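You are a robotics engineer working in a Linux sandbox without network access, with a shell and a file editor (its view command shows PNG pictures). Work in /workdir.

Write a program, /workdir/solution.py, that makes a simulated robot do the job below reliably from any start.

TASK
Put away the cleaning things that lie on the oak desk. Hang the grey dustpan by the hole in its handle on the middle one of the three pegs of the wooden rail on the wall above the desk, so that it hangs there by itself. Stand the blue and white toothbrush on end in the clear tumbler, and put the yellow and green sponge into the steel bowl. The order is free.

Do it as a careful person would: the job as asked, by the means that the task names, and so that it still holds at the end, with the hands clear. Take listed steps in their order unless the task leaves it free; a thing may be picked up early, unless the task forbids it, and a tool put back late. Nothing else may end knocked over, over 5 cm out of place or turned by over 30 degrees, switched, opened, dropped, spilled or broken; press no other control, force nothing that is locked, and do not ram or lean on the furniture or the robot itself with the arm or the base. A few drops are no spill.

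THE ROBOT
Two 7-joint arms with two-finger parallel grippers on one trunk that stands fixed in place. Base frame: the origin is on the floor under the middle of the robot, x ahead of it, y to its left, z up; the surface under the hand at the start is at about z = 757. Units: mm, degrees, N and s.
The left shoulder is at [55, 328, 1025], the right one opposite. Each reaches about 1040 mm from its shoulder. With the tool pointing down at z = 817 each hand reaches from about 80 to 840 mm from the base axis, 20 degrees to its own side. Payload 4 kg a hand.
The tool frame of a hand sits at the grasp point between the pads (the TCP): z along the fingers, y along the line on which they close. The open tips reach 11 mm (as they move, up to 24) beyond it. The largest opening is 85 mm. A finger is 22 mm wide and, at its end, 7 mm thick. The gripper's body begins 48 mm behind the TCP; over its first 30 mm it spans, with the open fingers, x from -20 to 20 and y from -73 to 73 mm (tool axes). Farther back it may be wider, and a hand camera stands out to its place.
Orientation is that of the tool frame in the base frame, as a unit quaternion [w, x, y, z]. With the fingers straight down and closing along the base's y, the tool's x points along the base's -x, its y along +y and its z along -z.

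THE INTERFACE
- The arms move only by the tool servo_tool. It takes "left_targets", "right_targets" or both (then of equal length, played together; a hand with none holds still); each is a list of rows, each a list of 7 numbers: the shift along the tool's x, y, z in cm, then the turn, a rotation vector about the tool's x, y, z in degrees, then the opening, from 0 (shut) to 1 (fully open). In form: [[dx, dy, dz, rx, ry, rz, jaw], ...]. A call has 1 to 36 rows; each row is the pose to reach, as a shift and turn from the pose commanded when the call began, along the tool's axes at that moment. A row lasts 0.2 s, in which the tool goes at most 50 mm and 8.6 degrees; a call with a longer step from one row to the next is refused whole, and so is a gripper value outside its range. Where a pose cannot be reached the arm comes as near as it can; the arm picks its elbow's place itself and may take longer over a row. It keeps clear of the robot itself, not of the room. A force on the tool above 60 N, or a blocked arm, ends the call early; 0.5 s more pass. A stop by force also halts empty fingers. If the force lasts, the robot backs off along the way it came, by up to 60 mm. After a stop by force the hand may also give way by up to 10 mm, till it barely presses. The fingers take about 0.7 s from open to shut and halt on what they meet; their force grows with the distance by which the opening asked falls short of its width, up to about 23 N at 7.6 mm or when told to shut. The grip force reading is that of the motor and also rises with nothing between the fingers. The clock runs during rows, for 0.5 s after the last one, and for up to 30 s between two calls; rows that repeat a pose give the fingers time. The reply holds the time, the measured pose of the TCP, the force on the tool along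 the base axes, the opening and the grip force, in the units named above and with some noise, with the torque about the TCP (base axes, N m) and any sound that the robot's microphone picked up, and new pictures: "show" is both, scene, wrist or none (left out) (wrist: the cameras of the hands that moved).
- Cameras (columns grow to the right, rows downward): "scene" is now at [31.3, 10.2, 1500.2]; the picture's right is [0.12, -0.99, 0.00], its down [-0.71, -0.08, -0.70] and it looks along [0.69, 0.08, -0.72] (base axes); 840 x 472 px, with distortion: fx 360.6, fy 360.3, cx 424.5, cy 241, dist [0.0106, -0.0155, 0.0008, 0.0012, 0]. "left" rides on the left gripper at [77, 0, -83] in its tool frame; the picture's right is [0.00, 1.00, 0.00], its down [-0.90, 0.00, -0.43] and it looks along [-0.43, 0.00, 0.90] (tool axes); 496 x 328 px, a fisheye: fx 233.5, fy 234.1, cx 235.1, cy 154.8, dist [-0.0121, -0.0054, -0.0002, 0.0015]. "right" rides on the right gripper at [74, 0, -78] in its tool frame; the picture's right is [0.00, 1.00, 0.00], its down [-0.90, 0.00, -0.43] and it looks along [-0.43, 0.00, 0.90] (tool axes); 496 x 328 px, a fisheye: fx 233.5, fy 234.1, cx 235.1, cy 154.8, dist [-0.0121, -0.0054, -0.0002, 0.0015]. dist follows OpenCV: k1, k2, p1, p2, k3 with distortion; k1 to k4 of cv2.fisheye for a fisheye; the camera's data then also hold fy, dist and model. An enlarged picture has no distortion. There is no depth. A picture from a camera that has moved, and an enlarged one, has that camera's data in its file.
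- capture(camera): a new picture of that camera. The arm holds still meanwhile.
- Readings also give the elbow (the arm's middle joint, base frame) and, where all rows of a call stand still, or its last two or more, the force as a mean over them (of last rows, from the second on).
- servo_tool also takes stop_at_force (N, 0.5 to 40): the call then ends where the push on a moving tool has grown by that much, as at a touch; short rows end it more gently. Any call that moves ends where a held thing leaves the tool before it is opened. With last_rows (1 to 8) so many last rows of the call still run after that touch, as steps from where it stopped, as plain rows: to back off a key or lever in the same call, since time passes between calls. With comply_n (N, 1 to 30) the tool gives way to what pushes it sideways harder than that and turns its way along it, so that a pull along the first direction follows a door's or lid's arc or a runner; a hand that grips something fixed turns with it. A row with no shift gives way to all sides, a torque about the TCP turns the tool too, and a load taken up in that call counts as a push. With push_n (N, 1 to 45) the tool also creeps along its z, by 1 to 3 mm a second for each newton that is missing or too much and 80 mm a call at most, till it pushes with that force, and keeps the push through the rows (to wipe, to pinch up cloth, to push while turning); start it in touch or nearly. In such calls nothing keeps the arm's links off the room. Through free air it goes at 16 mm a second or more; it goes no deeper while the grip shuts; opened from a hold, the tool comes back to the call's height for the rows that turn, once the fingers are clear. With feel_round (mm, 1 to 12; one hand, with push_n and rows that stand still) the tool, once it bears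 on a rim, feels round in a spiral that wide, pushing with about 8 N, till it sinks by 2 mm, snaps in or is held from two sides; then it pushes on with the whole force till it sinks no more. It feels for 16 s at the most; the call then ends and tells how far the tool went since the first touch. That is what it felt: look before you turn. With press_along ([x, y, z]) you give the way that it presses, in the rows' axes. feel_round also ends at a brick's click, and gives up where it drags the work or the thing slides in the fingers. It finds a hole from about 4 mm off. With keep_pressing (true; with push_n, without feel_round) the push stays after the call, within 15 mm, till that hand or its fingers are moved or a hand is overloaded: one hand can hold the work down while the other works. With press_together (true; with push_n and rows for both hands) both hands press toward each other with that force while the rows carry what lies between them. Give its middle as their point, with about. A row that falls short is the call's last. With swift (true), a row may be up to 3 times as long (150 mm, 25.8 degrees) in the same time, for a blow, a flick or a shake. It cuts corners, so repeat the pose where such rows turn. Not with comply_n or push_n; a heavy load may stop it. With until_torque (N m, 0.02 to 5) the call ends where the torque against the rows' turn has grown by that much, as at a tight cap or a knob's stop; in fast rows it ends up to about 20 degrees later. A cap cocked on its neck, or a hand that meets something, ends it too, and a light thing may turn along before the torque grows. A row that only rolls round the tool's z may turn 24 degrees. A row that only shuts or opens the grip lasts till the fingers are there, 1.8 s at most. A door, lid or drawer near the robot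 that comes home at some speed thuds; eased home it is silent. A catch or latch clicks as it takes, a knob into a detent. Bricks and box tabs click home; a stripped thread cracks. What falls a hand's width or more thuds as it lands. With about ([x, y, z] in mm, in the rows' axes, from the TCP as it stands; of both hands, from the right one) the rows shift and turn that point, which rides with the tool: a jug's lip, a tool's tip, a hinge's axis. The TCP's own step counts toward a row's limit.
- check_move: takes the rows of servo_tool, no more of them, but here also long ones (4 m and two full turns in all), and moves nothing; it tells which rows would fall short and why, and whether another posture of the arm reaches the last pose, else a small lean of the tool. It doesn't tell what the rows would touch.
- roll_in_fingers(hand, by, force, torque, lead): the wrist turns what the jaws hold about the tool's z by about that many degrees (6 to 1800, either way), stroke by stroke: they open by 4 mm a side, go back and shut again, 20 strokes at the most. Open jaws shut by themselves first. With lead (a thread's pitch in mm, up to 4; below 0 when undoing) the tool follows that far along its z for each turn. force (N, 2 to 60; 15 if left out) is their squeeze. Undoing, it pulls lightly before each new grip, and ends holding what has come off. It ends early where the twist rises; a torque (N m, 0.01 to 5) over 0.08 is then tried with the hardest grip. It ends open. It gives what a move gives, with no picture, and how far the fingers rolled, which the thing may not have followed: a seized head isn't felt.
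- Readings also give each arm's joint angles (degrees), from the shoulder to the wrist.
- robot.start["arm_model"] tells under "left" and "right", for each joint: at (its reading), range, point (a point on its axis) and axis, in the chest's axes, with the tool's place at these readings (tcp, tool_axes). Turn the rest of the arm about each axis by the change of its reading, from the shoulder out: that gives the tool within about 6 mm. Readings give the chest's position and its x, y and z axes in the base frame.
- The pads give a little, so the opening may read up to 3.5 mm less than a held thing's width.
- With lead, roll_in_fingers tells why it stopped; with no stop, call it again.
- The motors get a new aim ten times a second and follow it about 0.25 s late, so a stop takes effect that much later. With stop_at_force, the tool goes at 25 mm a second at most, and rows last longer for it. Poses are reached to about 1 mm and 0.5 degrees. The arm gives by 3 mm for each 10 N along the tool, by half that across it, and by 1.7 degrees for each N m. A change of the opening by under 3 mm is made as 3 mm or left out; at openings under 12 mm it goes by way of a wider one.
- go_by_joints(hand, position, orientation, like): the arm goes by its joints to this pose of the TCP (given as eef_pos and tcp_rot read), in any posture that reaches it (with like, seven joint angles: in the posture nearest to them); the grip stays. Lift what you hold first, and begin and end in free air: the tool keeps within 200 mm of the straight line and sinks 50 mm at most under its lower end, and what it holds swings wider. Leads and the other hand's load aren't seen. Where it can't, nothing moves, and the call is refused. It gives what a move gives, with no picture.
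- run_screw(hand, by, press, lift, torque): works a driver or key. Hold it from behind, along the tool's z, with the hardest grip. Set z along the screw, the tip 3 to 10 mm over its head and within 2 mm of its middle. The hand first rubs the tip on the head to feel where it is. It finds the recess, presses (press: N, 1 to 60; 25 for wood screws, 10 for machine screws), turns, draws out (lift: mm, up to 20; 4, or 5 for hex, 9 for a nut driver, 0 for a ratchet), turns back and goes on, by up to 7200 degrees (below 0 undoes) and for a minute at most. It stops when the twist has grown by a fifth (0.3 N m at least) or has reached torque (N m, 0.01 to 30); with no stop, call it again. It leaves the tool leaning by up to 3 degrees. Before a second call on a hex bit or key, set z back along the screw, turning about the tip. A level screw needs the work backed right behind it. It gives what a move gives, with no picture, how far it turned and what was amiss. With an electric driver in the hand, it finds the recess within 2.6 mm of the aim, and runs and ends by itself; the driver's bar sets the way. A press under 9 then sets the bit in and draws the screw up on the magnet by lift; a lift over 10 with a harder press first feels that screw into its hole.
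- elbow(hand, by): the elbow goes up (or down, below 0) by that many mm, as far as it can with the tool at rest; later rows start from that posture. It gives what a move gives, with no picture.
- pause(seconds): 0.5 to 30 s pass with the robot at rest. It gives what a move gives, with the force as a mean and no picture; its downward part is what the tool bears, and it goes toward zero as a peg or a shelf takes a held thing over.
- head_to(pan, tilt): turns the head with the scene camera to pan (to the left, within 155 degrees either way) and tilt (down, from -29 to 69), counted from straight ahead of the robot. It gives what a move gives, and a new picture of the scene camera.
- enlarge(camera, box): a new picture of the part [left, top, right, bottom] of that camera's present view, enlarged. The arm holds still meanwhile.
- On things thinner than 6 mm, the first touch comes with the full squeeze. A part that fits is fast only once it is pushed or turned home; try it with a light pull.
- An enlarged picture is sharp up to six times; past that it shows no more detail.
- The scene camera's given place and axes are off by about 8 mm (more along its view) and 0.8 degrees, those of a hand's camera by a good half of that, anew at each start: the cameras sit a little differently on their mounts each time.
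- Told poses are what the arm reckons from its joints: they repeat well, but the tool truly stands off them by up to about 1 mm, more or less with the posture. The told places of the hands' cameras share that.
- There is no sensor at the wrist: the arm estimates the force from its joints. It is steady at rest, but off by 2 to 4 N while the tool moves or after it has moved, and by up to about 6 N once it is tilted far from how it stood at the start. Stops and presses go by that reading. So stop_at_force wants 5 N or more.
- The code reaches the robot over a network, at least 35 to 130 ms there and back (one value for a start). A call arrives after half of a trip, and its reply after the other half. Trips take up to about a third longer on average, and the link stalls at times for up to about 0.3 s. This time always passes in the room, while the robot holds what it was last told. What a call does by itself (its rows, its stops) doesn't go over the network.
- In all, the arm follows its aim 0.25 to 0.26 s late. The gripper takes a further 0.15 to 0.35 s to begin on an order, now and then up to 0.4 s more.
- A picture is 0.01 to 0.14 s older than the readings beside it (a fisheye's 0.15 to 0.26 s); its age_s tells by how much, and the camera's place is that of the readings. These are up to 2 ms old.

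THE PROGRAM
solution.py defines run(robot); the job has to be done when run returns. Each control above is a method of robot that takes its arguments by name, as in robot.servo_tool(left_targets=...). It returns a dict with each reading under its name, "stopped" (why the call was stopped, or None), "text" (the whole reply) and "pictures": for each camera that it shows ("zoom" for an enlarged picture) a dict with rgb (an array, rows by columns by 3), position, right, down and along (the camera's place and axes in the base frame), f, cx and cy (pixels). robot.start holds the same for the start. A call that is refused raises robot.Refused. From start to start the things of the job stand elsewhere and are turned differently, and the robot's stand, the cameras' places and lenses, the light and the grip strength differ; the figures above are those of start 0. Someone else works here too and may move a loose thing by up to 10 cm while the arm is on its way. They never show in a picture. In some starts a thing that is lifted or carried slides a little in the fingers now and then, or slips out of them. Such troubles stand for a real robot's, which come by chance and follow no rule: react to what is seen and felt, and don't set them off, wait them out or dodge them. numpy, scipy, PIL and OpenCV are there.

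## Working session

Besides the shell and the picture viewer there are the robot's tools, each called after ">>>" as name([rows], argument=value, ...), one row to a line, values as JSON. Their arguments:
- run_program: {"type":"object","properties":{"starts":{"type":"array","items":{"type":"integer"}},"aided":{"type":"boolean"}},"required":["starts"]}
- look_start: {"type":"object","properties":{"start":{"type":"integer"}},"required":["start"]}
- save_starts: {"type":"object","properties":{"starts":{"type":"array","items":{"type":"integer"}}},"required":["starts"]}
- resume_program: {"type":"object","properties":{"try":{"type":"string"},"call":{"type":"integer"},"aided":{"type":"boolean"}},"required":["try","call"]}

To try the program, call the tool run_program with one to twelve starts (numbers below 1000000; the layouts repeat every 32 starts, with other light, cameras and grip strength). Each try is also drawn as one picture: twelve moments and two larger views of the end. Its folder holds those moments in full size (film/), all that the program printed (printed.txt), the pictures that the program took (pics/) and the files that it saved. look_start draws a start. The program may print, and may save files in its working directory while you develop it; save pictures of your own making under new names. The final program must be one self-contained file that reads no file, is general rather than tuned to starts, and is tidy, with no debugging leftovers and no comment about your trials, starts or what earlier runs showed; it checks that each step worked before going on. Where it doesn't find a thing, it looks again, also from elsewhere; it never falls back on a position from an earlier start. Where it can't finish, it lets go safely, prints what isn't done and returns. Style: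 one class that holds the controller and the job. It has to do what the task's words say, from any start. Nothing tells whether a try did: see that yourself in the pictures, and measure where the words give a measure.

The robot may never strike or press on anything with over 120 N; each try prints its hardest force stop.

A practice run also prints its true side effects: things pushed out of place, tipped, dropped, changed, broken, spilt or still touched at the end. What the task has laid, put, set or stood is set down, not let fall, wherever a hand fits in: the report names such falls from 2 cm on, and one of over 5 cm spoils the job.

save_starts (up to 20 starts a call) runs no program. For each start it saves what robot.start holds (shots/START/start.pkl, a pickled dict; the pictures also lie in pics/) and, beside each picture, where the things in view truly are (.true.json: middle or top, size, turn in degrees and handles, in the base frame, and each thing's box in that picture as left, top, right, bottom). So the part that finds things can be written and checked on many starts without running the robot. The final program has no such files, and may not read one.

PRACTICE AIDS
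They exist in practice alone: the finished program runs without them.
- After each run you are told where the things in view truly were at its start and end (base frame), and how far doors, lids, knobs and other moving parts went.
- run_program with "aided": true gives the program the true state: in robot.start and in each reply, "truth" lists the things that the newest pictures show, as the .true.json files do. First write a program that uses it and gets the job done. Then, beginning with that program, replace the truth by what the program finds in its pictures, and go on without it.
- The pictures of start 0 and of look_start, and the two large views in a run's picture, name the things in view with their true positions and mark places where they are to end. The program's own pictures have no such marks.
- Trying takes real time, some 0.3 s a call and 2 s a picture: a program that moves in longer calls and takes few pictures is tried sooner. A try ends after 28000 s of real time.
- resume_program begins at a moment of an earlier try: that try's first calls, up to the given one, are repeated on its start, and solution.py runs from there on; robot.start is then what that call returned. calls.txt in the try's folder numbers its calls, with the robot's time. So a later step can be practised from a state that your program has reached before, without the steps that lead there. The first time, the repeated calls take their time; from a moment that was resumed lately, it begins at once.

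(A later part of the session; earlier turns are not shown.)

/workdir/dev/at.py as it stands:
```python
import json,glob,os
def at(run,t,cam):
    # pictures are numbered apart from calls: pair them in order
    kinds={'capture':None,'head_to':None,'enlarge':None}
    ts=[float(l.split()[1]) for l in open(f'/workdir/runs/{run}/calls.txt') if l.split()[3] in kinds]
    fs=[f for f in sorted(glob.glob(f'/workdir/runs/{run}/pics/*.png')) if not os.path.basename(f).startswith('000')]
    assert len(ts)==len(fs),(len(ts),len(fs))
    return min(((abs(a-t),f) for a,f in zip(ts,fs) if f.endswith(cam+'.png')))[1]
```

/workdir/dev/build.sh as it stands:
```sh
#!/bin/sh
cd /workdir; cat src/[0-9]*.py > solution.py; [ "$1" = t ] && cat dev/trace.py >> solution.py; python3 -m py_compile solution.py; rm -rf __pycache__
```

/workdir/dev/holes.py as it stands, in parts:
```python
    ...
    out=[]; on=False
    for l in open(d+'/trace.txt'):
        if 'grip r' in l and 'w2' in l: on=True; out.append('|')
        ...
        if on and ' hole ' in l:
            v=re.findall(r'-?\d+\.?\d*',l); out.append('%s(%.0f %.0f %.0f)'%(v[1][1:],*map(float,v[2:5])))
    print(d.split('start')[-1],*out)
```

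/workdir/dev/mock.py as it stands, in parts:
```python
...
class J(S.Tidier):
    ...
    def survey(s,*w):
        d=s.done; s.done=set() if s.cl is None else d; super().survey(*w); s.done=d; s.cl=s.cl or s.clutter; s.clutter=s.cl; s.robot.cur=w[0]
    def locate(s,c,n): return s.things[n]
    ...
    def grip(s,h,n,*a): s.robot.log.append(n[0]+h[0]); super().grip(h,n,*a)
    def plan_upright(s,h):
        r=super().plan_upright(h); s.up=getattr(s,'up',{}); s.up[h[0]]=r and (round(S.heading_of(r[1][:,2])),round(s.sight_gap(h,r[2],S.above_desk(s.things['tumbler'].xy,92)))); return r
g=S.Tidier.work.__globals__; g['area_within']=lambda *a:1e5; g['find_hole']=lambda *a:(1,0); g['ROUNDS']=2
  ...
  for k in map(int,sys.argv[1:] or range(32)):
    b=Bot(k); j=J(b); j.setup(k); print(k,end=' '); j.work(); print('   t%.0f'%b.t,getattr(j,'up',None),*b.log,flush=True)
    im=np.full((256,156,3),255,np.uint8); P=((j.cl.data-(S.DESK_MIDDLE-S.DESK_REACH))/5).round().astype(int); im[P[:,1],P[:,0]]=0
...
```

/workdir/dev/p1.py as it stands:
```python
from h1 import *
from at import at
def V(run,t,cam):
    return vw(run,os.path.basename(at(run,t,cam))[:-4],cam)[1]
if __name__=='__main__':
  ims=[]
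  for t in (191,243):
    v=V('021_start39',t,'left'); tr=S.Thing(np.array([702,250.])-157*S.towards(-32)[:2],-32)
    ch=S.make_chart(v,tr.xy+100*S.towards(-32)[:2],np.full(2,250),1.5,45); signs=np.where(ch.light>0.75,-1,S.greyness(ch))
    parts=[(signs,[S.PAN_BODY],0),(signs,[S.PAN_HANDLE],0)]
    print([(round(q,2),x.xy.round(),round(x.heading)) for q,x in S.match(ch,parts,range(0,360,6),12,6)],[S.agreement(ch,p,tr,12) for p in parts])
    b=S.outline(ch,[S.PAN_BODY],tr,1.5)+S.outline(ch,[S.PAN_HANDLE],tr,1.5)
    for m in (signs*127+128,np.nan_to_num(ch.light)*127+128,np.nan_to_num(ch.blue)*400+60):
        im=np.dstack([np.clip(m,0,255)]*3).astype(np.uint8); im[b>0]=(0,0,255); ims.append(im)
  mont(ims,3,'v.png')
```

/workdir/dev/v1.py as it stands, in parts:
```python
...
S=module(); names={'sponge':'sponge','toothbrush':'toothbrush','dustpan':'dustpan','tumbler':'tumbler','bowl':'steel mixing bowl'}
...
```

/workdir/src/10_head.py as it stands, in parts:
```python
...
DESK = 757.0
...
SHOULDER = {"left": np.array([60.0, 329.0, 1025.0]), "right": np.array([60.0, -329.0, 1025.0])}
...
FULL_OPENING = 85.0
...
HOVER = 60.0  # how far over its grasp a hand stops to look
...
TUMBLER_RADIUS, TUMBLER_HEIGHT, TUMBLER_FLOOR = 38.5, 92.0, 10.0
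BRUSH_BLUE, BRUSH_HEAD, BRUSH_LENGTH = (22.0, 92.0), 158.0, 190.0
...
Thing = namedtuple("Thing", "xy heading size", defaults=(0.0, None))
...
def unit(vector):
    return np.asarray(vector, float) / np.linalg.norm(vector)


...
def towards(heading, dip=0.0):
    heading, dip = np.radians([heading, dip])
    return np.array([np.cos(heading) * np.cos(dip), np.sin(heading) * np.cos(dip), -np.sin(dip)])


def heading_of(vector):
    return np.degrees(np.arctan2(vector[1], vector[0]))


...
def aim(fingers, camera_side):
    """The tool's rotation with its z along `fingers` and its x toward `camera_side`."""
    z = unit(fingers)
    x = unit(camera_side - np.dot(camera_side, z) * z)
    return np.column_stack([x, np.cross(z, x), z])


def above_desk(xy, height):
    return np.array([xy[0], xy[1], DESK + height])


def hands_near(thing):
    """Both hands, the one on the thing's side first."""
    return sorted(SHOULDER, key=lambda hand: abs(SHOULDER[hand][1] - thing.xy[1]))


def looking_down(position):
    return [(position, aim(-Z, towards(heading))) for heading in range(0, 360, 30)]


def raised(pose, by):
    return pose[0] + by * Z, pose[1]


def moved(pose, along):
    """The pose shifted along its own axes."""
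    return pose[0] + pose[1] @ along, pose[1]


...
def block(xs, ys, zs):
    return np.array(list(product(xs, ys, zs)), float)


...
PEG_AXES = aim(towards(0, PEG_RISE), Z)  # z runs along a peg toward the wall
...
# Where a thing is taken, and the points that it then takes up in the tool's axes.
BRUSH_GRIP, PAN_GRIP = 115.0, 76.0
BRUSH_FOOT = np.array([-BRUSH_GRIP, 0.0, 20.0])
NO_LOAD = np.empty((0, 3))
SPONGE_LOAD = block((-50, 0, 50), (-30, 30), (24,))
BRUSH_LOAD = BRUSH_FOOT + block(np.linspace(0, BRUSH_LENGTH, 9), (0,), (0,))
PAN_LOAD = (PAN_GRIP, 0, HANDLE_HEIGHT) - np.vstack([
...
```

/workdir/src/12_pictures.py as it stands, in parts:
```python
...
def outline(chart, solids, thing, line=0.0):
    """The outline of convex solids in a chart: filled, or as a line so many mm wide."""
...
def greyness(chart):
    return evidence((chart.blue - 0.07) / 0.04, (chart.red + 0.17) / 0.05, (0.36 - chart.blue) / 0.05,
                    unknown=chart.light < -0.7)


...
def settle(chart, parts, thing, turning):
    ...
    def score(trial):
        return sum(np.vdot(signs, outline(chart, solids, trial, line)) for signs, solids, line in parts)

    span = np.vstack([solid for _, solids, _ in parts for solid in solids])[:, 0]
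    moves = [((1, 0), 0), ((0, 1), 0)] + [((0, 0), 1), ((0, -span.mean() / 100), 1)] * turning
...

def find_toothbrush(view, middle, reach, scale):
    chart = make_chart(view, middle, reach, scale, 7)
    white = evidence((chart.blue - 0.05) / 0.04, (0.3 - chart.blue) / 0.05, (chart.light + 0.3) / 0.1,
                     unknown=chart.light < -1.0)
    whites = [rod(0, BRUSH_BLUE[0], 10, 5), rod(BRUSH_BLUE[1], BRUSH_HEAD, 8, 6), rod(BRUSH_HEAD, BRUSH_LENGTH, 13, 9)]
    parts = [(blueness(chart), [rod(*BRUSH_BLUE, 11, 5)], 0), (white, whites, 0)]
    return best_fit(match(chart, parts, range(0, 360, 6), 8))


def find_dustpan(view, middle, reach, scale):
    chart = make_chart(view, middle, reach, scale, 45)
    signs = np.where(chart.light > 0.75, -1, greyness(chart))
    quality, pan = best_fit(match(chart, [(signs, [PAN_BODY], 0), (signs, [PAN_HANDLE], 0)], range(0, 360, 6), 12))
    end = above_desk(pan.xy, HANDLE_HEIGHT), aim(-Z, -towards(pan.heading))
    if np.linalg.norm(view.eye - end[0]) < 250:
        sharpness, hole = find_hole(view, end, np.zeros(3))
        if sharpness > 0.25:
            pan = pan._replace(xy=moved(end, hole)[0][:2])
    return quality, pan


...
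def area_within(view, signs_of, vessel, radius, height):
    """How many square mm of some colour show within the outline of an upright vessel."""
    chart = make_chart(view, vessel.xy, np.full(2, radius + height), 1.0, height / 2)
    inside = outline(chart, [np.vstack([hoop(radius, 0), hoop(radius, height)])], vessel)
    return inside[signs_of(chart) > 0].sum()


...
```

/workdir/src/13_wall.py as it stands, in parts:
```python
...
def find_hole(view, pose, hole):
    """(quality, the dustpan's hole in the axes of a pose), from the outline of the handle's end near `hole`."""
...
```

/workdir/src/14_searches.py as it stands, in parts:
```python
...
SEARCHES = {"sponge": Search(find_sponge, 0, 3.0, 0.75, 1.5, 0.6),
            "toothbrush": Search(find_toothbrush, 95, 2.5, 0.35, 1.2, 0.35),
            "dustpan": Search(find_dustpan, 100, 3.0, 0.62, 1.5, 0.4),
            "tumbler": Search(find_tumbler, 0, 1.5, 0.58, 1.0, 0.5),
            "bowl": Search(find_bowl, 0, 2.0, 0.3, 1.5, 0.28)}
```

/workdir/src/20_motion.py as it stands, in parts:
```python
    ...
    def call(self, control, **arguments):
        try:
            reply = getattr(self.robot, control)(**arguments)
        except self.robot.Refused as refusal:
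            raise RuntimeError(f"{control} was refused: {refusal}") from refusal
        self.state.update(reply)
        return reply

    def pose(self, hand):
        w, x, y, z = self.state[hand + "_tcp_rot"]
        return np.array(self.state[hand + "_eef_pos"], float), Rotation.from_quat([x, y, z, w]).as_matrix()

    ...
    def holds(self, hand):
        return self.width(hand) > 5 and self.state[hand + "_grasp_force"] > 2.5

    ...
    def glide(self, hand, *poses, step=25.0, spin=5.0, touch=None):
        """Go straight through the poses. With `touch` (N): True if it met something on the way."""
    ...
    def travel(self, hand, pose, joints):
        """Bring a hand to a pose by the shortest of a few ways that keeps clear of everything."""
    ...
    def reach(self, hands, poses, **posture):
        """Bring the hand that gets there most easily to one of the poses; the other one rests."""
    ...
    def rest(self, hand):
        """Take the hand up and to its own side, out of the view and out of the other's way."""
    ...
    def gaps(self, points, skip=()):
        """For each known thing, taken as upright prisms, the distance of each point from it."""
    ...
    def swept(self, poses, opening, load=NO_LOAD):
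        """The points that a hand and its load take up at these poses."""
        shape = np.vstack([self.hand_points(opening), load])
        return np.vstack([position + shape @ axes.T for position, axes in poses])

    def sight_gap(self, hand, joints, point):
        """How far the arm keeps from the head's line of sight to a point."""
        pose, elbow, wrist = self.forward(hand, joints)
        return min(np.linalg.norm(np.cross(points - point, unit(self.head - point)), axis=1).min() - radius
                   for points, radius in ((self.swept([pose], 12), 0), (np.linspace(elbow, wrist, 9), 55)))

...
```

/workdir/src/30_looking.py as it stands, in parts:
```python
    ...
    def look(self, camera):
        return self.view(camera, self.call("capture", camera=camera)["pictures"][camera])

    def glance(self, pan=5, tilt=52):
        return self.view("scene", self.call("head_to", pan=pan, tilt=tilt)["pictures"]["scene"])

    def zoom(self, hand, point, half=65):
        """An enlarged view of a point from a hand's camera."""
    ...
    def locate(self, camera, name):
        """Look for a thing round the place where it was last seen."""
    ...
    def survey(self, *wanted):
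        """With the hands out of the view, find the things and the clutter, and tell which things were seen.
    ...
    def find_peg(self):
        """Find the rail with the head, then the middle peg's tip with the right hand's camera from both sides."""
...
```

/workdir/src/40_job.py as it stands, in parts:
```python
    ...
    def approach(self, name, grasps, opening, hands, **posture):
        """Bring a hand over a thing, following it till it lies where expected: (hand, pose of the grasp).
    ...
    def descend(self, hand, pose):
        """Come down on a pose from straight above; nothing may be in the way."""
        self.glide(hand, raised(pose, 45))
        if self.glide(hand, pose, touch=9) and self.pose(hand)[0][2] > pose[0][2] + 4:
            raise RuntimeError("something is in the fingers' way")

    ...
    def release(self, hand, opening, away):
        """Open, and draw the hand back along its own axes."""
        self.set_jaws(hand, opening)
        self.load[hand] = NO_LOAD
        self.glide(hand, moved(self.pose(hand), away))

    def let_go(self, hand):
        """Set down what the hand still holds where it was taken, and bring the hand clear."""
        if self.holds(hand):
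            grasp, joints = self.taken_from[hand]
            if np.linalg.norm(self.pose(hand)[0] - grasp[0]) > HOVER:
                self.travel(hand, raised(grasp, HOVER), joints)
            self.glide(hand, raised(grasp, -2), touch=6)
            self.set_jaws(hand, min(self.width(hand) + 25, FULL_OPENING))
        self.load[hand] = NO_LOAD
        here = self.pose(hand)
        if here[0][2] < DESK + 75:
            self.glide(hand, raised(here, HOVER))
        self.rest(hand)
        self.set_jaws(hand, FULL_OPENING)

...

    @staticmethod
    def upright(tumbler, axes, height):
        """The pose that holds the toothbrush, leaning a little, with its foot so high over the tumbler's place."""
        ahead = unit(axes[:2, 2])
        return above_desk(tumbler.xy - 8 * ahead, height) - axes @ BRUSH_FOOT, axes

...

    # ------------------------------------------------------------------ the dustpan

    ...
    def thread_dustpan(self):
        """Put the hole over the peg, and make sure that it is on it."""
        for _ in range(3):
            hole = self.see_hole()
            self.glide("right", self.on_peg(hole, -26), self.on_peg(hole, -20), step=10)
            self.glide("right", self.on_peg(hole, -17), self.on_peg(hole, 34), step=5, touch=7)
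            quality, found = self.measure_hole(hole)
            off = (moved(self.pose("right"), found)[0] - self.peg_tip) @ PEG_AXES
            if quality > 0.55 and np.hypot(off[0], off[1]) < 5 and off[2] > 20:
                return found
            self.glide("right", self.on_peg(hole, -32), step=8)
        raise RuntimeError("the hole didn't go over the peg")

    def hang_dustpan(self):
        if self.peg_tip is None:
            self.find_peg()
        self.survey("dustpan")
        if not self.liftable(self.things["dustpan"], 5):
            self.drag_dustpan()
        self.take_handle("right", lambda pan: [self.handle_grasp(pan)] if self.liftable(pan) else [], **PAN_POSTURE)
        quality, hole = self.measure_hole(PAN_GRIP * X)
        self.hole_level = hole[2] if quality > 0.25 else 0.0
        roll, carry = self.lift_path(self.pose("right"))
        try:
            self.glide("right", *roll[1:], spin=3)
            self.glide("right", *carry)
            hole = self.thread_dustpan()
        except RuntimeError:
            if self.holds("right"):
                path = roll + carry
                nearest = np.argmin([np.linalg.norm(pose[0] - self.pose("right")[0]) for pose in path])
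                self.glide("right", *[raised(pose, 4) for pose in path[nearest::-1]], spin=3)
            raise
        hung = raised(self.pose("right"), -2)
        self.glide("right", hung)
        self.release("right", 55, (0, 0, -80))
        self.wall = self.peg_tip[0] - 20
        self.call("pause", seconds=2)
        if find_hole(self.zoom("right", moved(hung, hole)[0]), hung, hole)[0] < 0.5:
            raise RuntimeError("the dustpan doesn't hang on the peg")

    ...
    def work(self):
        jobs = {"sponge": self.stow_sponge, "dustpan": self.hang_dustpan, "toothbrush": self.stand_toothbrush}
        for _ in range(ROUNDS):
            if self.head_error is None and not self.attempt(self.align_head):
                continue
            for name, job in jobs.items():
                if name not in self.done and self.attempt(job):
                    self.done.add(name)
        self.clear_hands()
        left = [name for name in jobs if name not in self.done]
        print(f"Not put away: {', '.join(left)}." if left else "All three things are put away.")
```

```bash
cd /workdir; python3 - <<'EOF'
def sub(p,a,b):
    s=open(p).read(); assert s.count(a)==1,(p,a,s.count(a)); open(p,'w').write(s.replace(a,b))
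p='src/12_pictures.py'
sub(p,'np.where(chart.light > 0.75, -1, greyness(chart))','np.where(chart.light > 0.35, -1, greyness(chart))')
sub(p,'''        return sum(np.vdot(signs, outline(chart, solids, trial, line)) for signs, solids, line in parts)

''','''        return sum(weight * np.vdot(signs, outline(chart, solids, trial, line))
                   for weight, (signs, solids, line) in zip(weights, parts))

    weights = [max(outline(chart, solids, thing, line).sum(), 1) ** -0.5 for _, solids, line in parts]
''')
EOF
dev/build.sh; cd dev; cat > reg.py <<'EOF'
from p1 import *
import re
key={'dustp':'dustpan','tooth':'toothbrush','spong':'sponge'}; want=sys.argv[1].split(',')
for d in sum((sorted(glob.glob('../runs/%s_start*'%r)) for r in sys.argv[2:]),[]):
    run=os.path.basename(d); caps={l.split()[0]:l.split()[2] for l in open(d+'/all.txt') if ' capture ' in l}; out=[]; n=0
    for l in open(d+'/trace.txt'):
        w=l.split()
        if len(w)>3 and w[1] in want and w[2]=='h' and n<4:
            n+=1; f=[float(x) for x in re.findall(r'-?\d+\.?\d*',l)]; v=V(run,f[0],caps[w[0]]); s=S.SEARCHES[key[w[1]]]
            q,t=s.find(v,np.array(f[2:4])+s.ahead*S.towards(f[4])[:2],np.full(2,150+s.ahead),s.near_scale)
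            out.append('%.2f>%.2f d%.1f a%.1f'%(f[1],q,np.linalg.norm(t.xy-f[2:4]),t.heading-f[4]))
    print(run[9:],' | '.join(out),flush=True)
EOF
(python3 reg.py dustp 021 > /tmp/a.txt 2>&1 &); python3 v1.py dustpan,toothbrush | cut -c1-75 | awk '{printf "%s%s", $0, (NR%2?"  ||  ":"\n")}'; sleep 5; cat /tmp/a.txt
```

```text
 0 | dus 0.84   15   -9   -1 0.8s | too 0.85   10   -7    1 1.0s  ||   1 | dus 0.82   19    5   -1 0.9s | too 0.83   17    9    0 1.0s
 2 | dus 0.76   -2   20    0 1.0s | too 0.87   -4   17   -1 1.0s  ||   3 | dus 0.80    2    0    0 1.1s | too 0.90   -2    2   -0 1.0s
 4 | dus 0.80    3    0   -1 0.8s | too 0.77    6    3   -1 1.0s  ||   5 | dus 0.81    8   -4    0 0.8s | too 0.85    7   -7   -2 1.0s
 6 | dus 0.79    8    8    0 0.8s | too 0.88    7   13   -1 0.9s  ||   7 | dus 0.81   -3  -16   -1 0.8s | too 0.81   -5  -17   -0 0.9s
 8 | dus 0.82   10   10    0 0.8s | too 0.89    7   10   -1 1.0s  ||   9 | dus 0.81   16   -3   -1 0.8s | too 0.84   12   -1    1 1.0s
10 | dus 0.79   -5   -4   -1 0.8s | too 0.87  -10   -4    1 1.0s  ||  11 | dus 0.78   10   -6   -1 0.8s | too 0.87    6   -6    0 0.9s
12 | dus 0.77   16    6    0 0.8s | too 0.86   11   10    2 0.9s  ||  13 | dus 0.79   14   -6    0 0.7s | too 0.80   13   -7   -1 0.9s
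14 | dus 0.79   -9   -3   -1 0.7s | too 0.88   -7   -4   -2 0.9s  ||  15 | dus 0.78    6    3    0 0.7s | too 0.78    3    2    0 0.9s
16 | dus 0.75  -12   14    0 0.7s | too 0.86  -10   17    1 0.9s  ||  17 | dus 0.76   -5    0    0 0.8s | too 0.81   -6    1    1 0.9s
18 | dus 0.79    6    6    1 0.8s | too 0.87    1   -1   -0 0.9s  ||  19 | dus 0.78   -9   -4    0 0.7s | too 0.86  -10   -1    1 0.9s
20 | dus 0.78   12   -3    0 0.7s | too 0.80    9   -6   -1 0.9s  ||  21 | dus 0.78    0   -8   -2 0.7s | too 0.83    6   -5   -2 0.9s
22 | dus 0.80  -11   -4    0 0.7s | too 0.85  -13   -4    0 0.9s  ||  23 | dus 0.83   21   12    0 0.8s | too 0.87   20   14   -0 0.9s
24 | dus 0.78  -17   -1    0 0.7s | too 0.88  -20   -4   -0 0.9s  ||  25 | dus 0.79    8   -4    0 0.7s | too 0.89    5   -4   -1 0.9s
26 | dus 0.78    2    0    0 0.8s | too 0.86   -3    2    2 0.9s  ||  27 | dus 0.78    2    2    0 0.8s | too 0.81   -1    3    0 0.9s
28 | dus 0.81    9  -15   -1 0.8s | too 0.81    9  -11   -2 0.9s  ||  29 | dus 0.79    2    2    0 0.7s | too 0.88    0    1   -1 0.9s
30 | dus 0.77  -15    5    0 0.8s | too 0.84  -10    6    1 0.9s  ||  31 | dus 0.77  -10    2    0 0.8s | too 0.84  -12    4    1 0.9s
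28 0.74>0.74 d0.1 a-2.2 | 0.82>0.81 d0.0 a0.4 | 0.82>0.82 d0.1 a0.0
29 0.83>0.85 d0.2 a0.0 | 0.82>0.83 d0.1 a0.0
30 0.81>0.84 d0.1 a-0.9 | 0.82>0.82 d0.0 a-0.9
31 0.85>0.86 d0.5 a-0.4 | 0.78>0.77 d0.2 a0.0
32 0.86>0.88 d0.7 a0.4 | 0.85>0.87 d4.2 a0.0
33 0.80>0.84 d1.0 a0.0 | 0.81>0.82 d2.0 a0.0
35 0.82>0.82 d0.8 a0.9 | 0.77>0.77 d1.5 a0.0
36 0.84>0.84 d0.9 a-0.4 | 0.84>0.83 d1.3 a0.0
37 0.83>0.83 d1.0 a0.0 | 0.86>0.83 d2.3 a0.4
39 0.81>0.83 d1.2 a-0.4 | 0.39>0.82 d104.0 a-100.2 | 0.40>0.83 d100.4 a-98.9 | 0.40>0.82 d100.2 a-98.1
40 0.86>0.86 d1.1 a0.4 | 0.82>0.82 d4.7 a0.0
42 0.82>0.83 d0.9 a0.0 | 0.81>0.80 d1.7 a0.0
```

```bash
cd /workdir; awk '$1>172 && $1<179 || $1>219 && $1<229 || $1>268 && $1<294' runs/021_start35/all.txt | sed -E 's/ q\[[^]]*\]//' | cut -c1-140; grep -h "release l" runs/019*/trace.txt runs/021*/trace.txt | grep "w 1" | tr -d '[]' | awk '{printf "%s/%s ", $6,$8}'
```

```text
174.2 servo l [373.6 310.5 785.4] z[-0. -0. -1.] w28.1 g0 F[0.8, -1.6, 2.2] 
175.9 servo l [373.8 310.6 784.2] z[-0.  0. -1.] w28.1 g0 F[0.4, -2.5, 3.7] 
177.3 servo l [374.  310.7 786.2] z[-0.  0. -1.] w8.9 g37 F[0.1, -2.2, 9.1] 
178.3 servo l [373.2 310.7 811.2] z[ 0.  0. -1.] w0.0 g29 F[-0.4, -0.6, 0.9] stopped in row 4 (left hand): the held thing left the tool; 
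219.3 servo l [374.6 300.5 843.3] z[-0.  0. -1.] w28.1 g0 F[0.9, -1.5, 1.2] 
220.4 servo l [372.5 308.1 830.9] z[ 0. -0. -1.] w28.1 g0 F[0.0, -2.2, 0.6] 
222.8 servo l [373.5 308.  785.4] z[-0. -0. -1.] w28.1 g0 F[0.4, -0.8, 3.3] 
224.6 servo l [373.1 308.  784. ] z[-0. -0. -1.] w28.1 g0 F[-0.7, -1.0, 7.7] 
225.9 servo l [374.2 308.1 787.9] z[-0.  0. -1.] w0.0 g27 F[-0.4, -0.4, 17.3] 
227.9 servo l [373.8 308.2 788.3] z[-0. -0. -1.] w24.8 g0 F[-0.3, -1.3, 1.7] 
270.3 servo l [373.1 299.4 785.5] z[-0.  0. -1.] w27.8 g0 F[-1.0, -1.0, 2.1] 
272.1 servo l [373.5 299.3 784. ] z[-0.  0. -1.] w27.8 g0 F[-1.8, -0.9, 6.5] 
273.4 servo l [373.8 299.5 783.6] z[ 0. -0. -1.] w10.4 g36 F[-1.4, -1.1, 5.1] 
275.2 servo l [372.7 299.7 842.1] z[ 0.  0. -1.] w10.4 g37 F[-0.5, -1.6, 0.3] 
276.9 go_by l [373.2 300.4 922.8] z[ 0.  0. -1.] w10.4 g36 F[1.6, -1.3, 0.7] 
280.5 go_by l [658.9 239.8 954.3] z[ 0.7 -0.2 -0.7] w10.4 g37 F[1.9, -0.8, -0.3] 
284.4 go_by l [567.1  -2.8 992.4] z[ 0.2 -0.9 -0.3] w10.4 g36 F[3.6, -2.9, 5.9] 
284.4 capture scene
285.8 servo l [567.   -1.6 978.1] z[ 0.3 -0.9 -0.3] w10.4 g37 F[3.4, -2.3, 6.0] 
290.3 servo l [567.7  -2.5 876.8] z[ 0.2 -0.9 -0.3] w0.0 g30 F[2.4, -1.7, 3.7] stopped in row 7 (left hand): the held thing left the tool; 
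887.4/10.5 884.1/10.8 886./10.8 885.7/10.8 884.4/10.8 889.1/10.3 887.3/10.4 888.8/10.3 886.1/10.8 887.1/10.5 885.6/10.9 891.3/10.0 884.5/10.8 884.8/10.9 887.5/10.3 885.8/10.8 891.1/10.1 883./10.8 889.5/10.5 
```

```bash
cd /workdir; python3 - <<'EOF'
def sub(p,a,b):
    s=open(p).read(); assert s.count(a)==1,(p,a,s.count(a)); open(p,'w').write(s.replace(a,b))
j='src/40_job.py'; h='src/10_head.py'; l='src/30_looking.py'
sub(h,'''BRUSH_GRIP, PAN_GRIP = 115.0, 76.0
BRUSH_FOOT = np.array([-BRUSH_GRIP, 0.0, 20.0])
''','''BRUSH_GRIPS, PAN_GRIP = (115.0, 135.0), 76.0
BRUSH_DEPTH = 20.0  # how far beyond the TCP the toothbrush lies between the finger tips
''')
sub(h,'BRUSH_LOAD = BRUSH_FOOT + block(np.linspace(0, BRUSH_LENGTH, 9), (0,), (0,))','BRUSH_LOAD = block(np.linspace(-max(BRUSH_GRIPS), BRUSH_LENGTH - min(BRUSH_GRIPS), 10), (0,), (BRUSH_DEPTH,))')
s=open(j).read()
a=s.index('    @staticmethod\n    def upright('); b=s.index('    # ------------------------------------------------------------------ the dustpan')
s=s[:a]+'''    def upright(self, axes, grip, height):
        """The pose that holds the toothbrush, leaning a little, with its foot so high over the tumbler's place."""
        foot = above_desk(self.things["tumbler"].xy - 8 * unit(axes[:2, 2]), height)
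        return foot + axes @ (grip, 0, -BRUSH_DEPTH), axes

    def plan_upright(self, hand, grip):
        """(cost, tool axes, joint angles) for the best side from which to lower the toothbrush, or None."""
        options = []
        for heading in (*range(-135, -44, 15), *range(45, 136, 15)):
            axes = aim(towards(heading, 17), Z)
            poses = [self.upright(axes, grip, height) for height in (120, 60, TUMBLER_FLOOR)]
            plan = self.plan(hand, [*poses, moved(poses[-1], (30, 0, -70))])
            room = self.gaps(self.swept(poses, 40), ["tumbler"]).min()
            if plan and room > 10:
                in_view = self.sight_gap(hand, plan[1][0], above_desk(self.things["tumbler"].xy, TUMBLER_HEIGHT))
                crossing_over = heading * SHOULDER[hand][1] > 0
                cost = plan[0] + 5 * max(0, 40 - room) + 15 * max(0, 35 - in_view) + 150 * crossing_over
                options.append((cost, axes, plan[1][0]))
        return min(options, key=lambda option: option[0], default=None)

    def take_toothbrush(self):
        """Pinch the neck with the finger tips on the desk, and lift: (hand, distance of the grip from the foot)."""
        def grasps(brush):
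            along = towards(brush.heading)
            return [(above_desk(brush.xy + grip * along[:2], 26), aim(-Z, along)) for grip in BRUSH_GRIPS]

        hands = [hand for hand in hands_near(self.things["toothbrush"]) if self.plan_upright(hand, BRUSH_GRIPS[0])]
        hand, grasp = self.approach("toothbrush", grasps, 28, hands)
        grip = np.linalg.norm(grasp[0][:2] - self.things["toothbrush"].xy)
        self.descend(hand, raised(grasp, 3))
        self.call("servo_tool", **{hand + "_targets": [[0, 0, 0, 0, 0, 0, 28 / FULL_OPENING]] * 6}, push_n=6)
        self.grip(hand, "toothbrush", 0, (6, 17), BRUSH_LOAD)
        self.glide(hand, raised(grasp, HOVER), step=15)
        return hand, grip

    def toothbrush_stands(self):
        """Do the head, and then a hand from above, see the toothbrush's blue inside the tumbler?"""
        def shows(view):
            return area_within(view, blueness, tumbler, TUMBLER_RADIUS, TUMBLER_HEIGHT) > 80

        tumbler = self.things["tumbler"]
        if not shows(self.glance()):
            return False
        hand = self.reach(SHOULDER, looking_down(above_desk(tumbler.xy, 260)))
        return shows(self.look(hand))

    def stand_toothbrush(self):
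        self.survey("tumbler")
        if self.toothbrush_stands():
            return
        self.survey("toothbrush")
        hand, grip = self.take_toothbrush()
        plan = self.plan_upright(hand, grip)
        if not plan:
            raise RuntimeError("the hand can't get at the tumbler")
        _, axes, joints = plan
        self.travel(hand, self.upright(axes, grip, 120), joints)
        tumbler = self.locate("scene", "tumbler")
        over, inside, floor = (self.upright(axes, grip, height) for height in (120, 105, TUMBLER_FLOOR - 6))
        try:
            self.glide(hand, over, inside)
            self.glide(hand, floor, touch=5)
        except RuntimeError:
            if self.holds(hand):
                raise
        if self.holds(hand) and self.pose(hand)[0][2] > floor[0][2] + 40:
            self.glide(hand, over)
            raise RuntimeError("the toothbrush met something above the tumbler's floor")
        self.release(hand, 40, (30, 0, -70))
        self.things["standing toothbrush"] = Thing(tumbler.xy, heading_of(axes[:, 2]))
        self.rest(hand)
        if not self.toothbrush_stands():
            del self.things["standing toothbrush"]
            raise RuntimeError("the toothbrush isn't in the tumbler")

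'''+s[b:]
open(j,'w').write(s)
sub(j,'''        if here[0][2] < DESK + 75:
            self.glide(hand, raised(here, HOVER))
''','''        if (self.gaps(self.swept([here], self.opening[hand]))[1:] < 0).any():
            self.glide(hand, raised(here, 2 * HOVER))
        elif here[0][2] < DESK + 75:
            self.glide(hand, raised(here, HOVER))
''')
sub(j,'''    def hang_dustpan(self):
        if self.peg_tip is None:
            self.find_peg()
        self.survey("dustpan")
''','''    def dustpan_hangs(self):
        """Does the right hand's camera, from before the peg, see the handle's end on it?"""
        hung = moved((self.peg_tip, PEG_AXES), (-PAN_GRIP, 0, 40))
        if np.linalg.norm(self.pose("right")[0] - hung[0]) > 110:
            self.reach(["right"], [moved(hung, (0, 0, -90))], flips=[True], swivels=[-15])
        self.call("pause", seconds=2)
        return find_hole(self.zoom("right", moved(hung, PAN_GRIP * X)[0]), hung, PAN_GRIP * X)[0] > 0.5

    def hang_dustpan(self):
        if self.peg_tip is None:
            self.find_peg()
        if "dustpan" not in self.survey():
            if self.dustpan_hangs():
                return
            self.survey("dustpan")
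''')
sub(j,'''            hole = self.thread_dustpan()
''','''            self.thread_dustpan()
''')
sub(j,'''off[2] > 20:
                return found
''','''off[2] > 20:
                return
''')
sub(j,'''        hung = raised(self.pose("right"), -2)
        self.glide("right", hung)
''','''        self.glide("right", raised(self.pose("right"), -2))
''')
sub(j,'''        self.call("pause", seconds=2)
        if find_hole(self.zoom("right", moved(hung, hole)[0]), hung, hole)[0] < 0.5:
''','''        if not self.dustpan_hangs():
''')
m='dev/mock.py'
sub(m,"super().survey(*w); s.done=d; s.cl=s.cl or s.clutter; s.clutter=s.cl; s.robot.cur=w[0]","r=super().survey(*w); s.done=d; s.cl=s.cl or s.clutter; s.clutter=s.cl; s.robot.cur=w[0] if w else 'dustpan'; return r")
sub(m,"def plan_upright(s,h):\n        r=super().plan_upright(h);","def toothbrush_stands(s): return 'standing toothbrush' in s.things and super().toothbrush_stands()\n    def plan_upright(s,h,g):\n        r=super().plan_upright(h,g); s.g=round(g);")
sub(m,"getattr(j,'up',None),","getattr(j,'g',None),")
EOF
dev/build.sh; cd dev; (python3 mock.py $(seq 0 15) > /tmp/m0.txt 2>&1 &); python3 mock.py $(seq 16 31) > /tmp/m1.txt 2>&1; sleep 8; cat /tmp/m0.txt /tmp/m1.txt | tr -d '\n' | sed -E 's/All three things are put away.//g; s/drag \[[^]]*\] h0 [0-9.]+s//g; s/([0-9]+ +t[0-9]{3})/| \1/g' | tr -s ' '; grep -h -A1 "release r" ../runs/021*/trace.txt | grep hole | tr -s ' ' | tr '\n' '|'
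```

```text
| 0 t171 115 sr dl dr tr| 1 t174 115 sr dl dr tl| 2 t157 115 sr dl dr tl| 3 t166 135 sr dl dr tl| 4 t165 115 sr dl dr tl| 5 t144 115 sr dr tl| 6 t162 115 sr dl dr tl| 7 t140 115 sr dr tl| 8 t154 115 sr dl dr tl| 9 t169 115 sr dl dr tl| 10 t178 115 sr dl dr tl| 11 t175 115 sr dl dr tl| 12 t161 115 sr dl dr tl| 13 t159 115 sr dl dr tl| 14 t168 115 sr dl dr tl| 15 t170 115 sr dl dr tl| 16 t167 115 sr dl dr tr| 17 t177 115 sr dl dr tl| 18 t157 115 sr dl dr tl| 19 t154 115 sr dr tl| 20 t165 115 sr dl dr tl| 21 t166 115 sr dl dr tl| 22 t178 115 sr dl dr tl| 23 t165 115 sr dl dr tl| 24 t167 115 sr dl dr tl| 25 t174 115 sr dl dr tl| 26 t164 115 sr dl dr tr| 27 t179 115 sr dl dr tl| 28 t169 135 sr dl dr tl| 29 t157 115 sr dl dr tl| 30 t149 115 sr dr tl| 31 t167 115 sr dl dr tl155.9 hole 0.97 [69.6 0.5 -5.8]|151.5 hole 0.98 [76.6 -1.4 2. ]|125.9 hole 0.98 [76.6 0.5 1. ]|141.2 hole 0.97 [71.2 -1.4 1.1]|145.5 hole 1.00 [76.3 0.2 1.4]|157.1 hole 0.98 [65.9 -3.2 4.9]|148.8 hole 0.96 [76.7 -1.5 1.3]|161.1 hole 0.98 [77.6 -0.9 2. ]|154.5 hole 0.98 [74.8 -1.5 2.1]|141.4 hole 0.98 [70.3 -1.7 4.6]|142.7 hole 0.96 [75.6 0.8 1.5]|
```

```bash
cd /workdir && ls && ls dev src && wc -l src/* solution.py && cat dev/build.sh
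```

```text
dev
pics
runs
shots
solution.py
src
start0
dev:
a1.py
a2.py
a3.py
aik.py
at.py
b1.py
b2.py
base.py
build.sh
c1.py
h1.py
holes.py
kin.py
l1.py
m0.png
m1.png
m2.png
m3.png
mock.py
mont.py
o1.py
off.py
p1.py
p2.py
r1.py
r2.py
reg.py
t1.py
t2.py
t3.py
t4.py
trace.py
truth.txt
v.png
v1.py
v2.py
v3.py
v4.py
vis.py
w.png

src:
10_head.py
12_pictures.py
13_wall.py
14_searches.py
15_init.py
20_motion.py
30_looking.py
40_job.py
90_run.py
   164 src/10_head.py
   251 src/12_pictures.py
    61 src/13_wall.py
     9 src/14_searches.py
    24 src/15_init.py
   224 src/20_motion.py
   115 src/30_looking.py
   359 src/40_job.py
     3 src/90_run.py
  1210 solution.py
  2420 total
#!/bin/sh
cd /workdir; cat src/[0-9]*.py > solution.py; [ "$1" = t ] && cat dev/trace.py >> solution.py; python3 -m py_compile solution.py; rm -rf __pycache__
```

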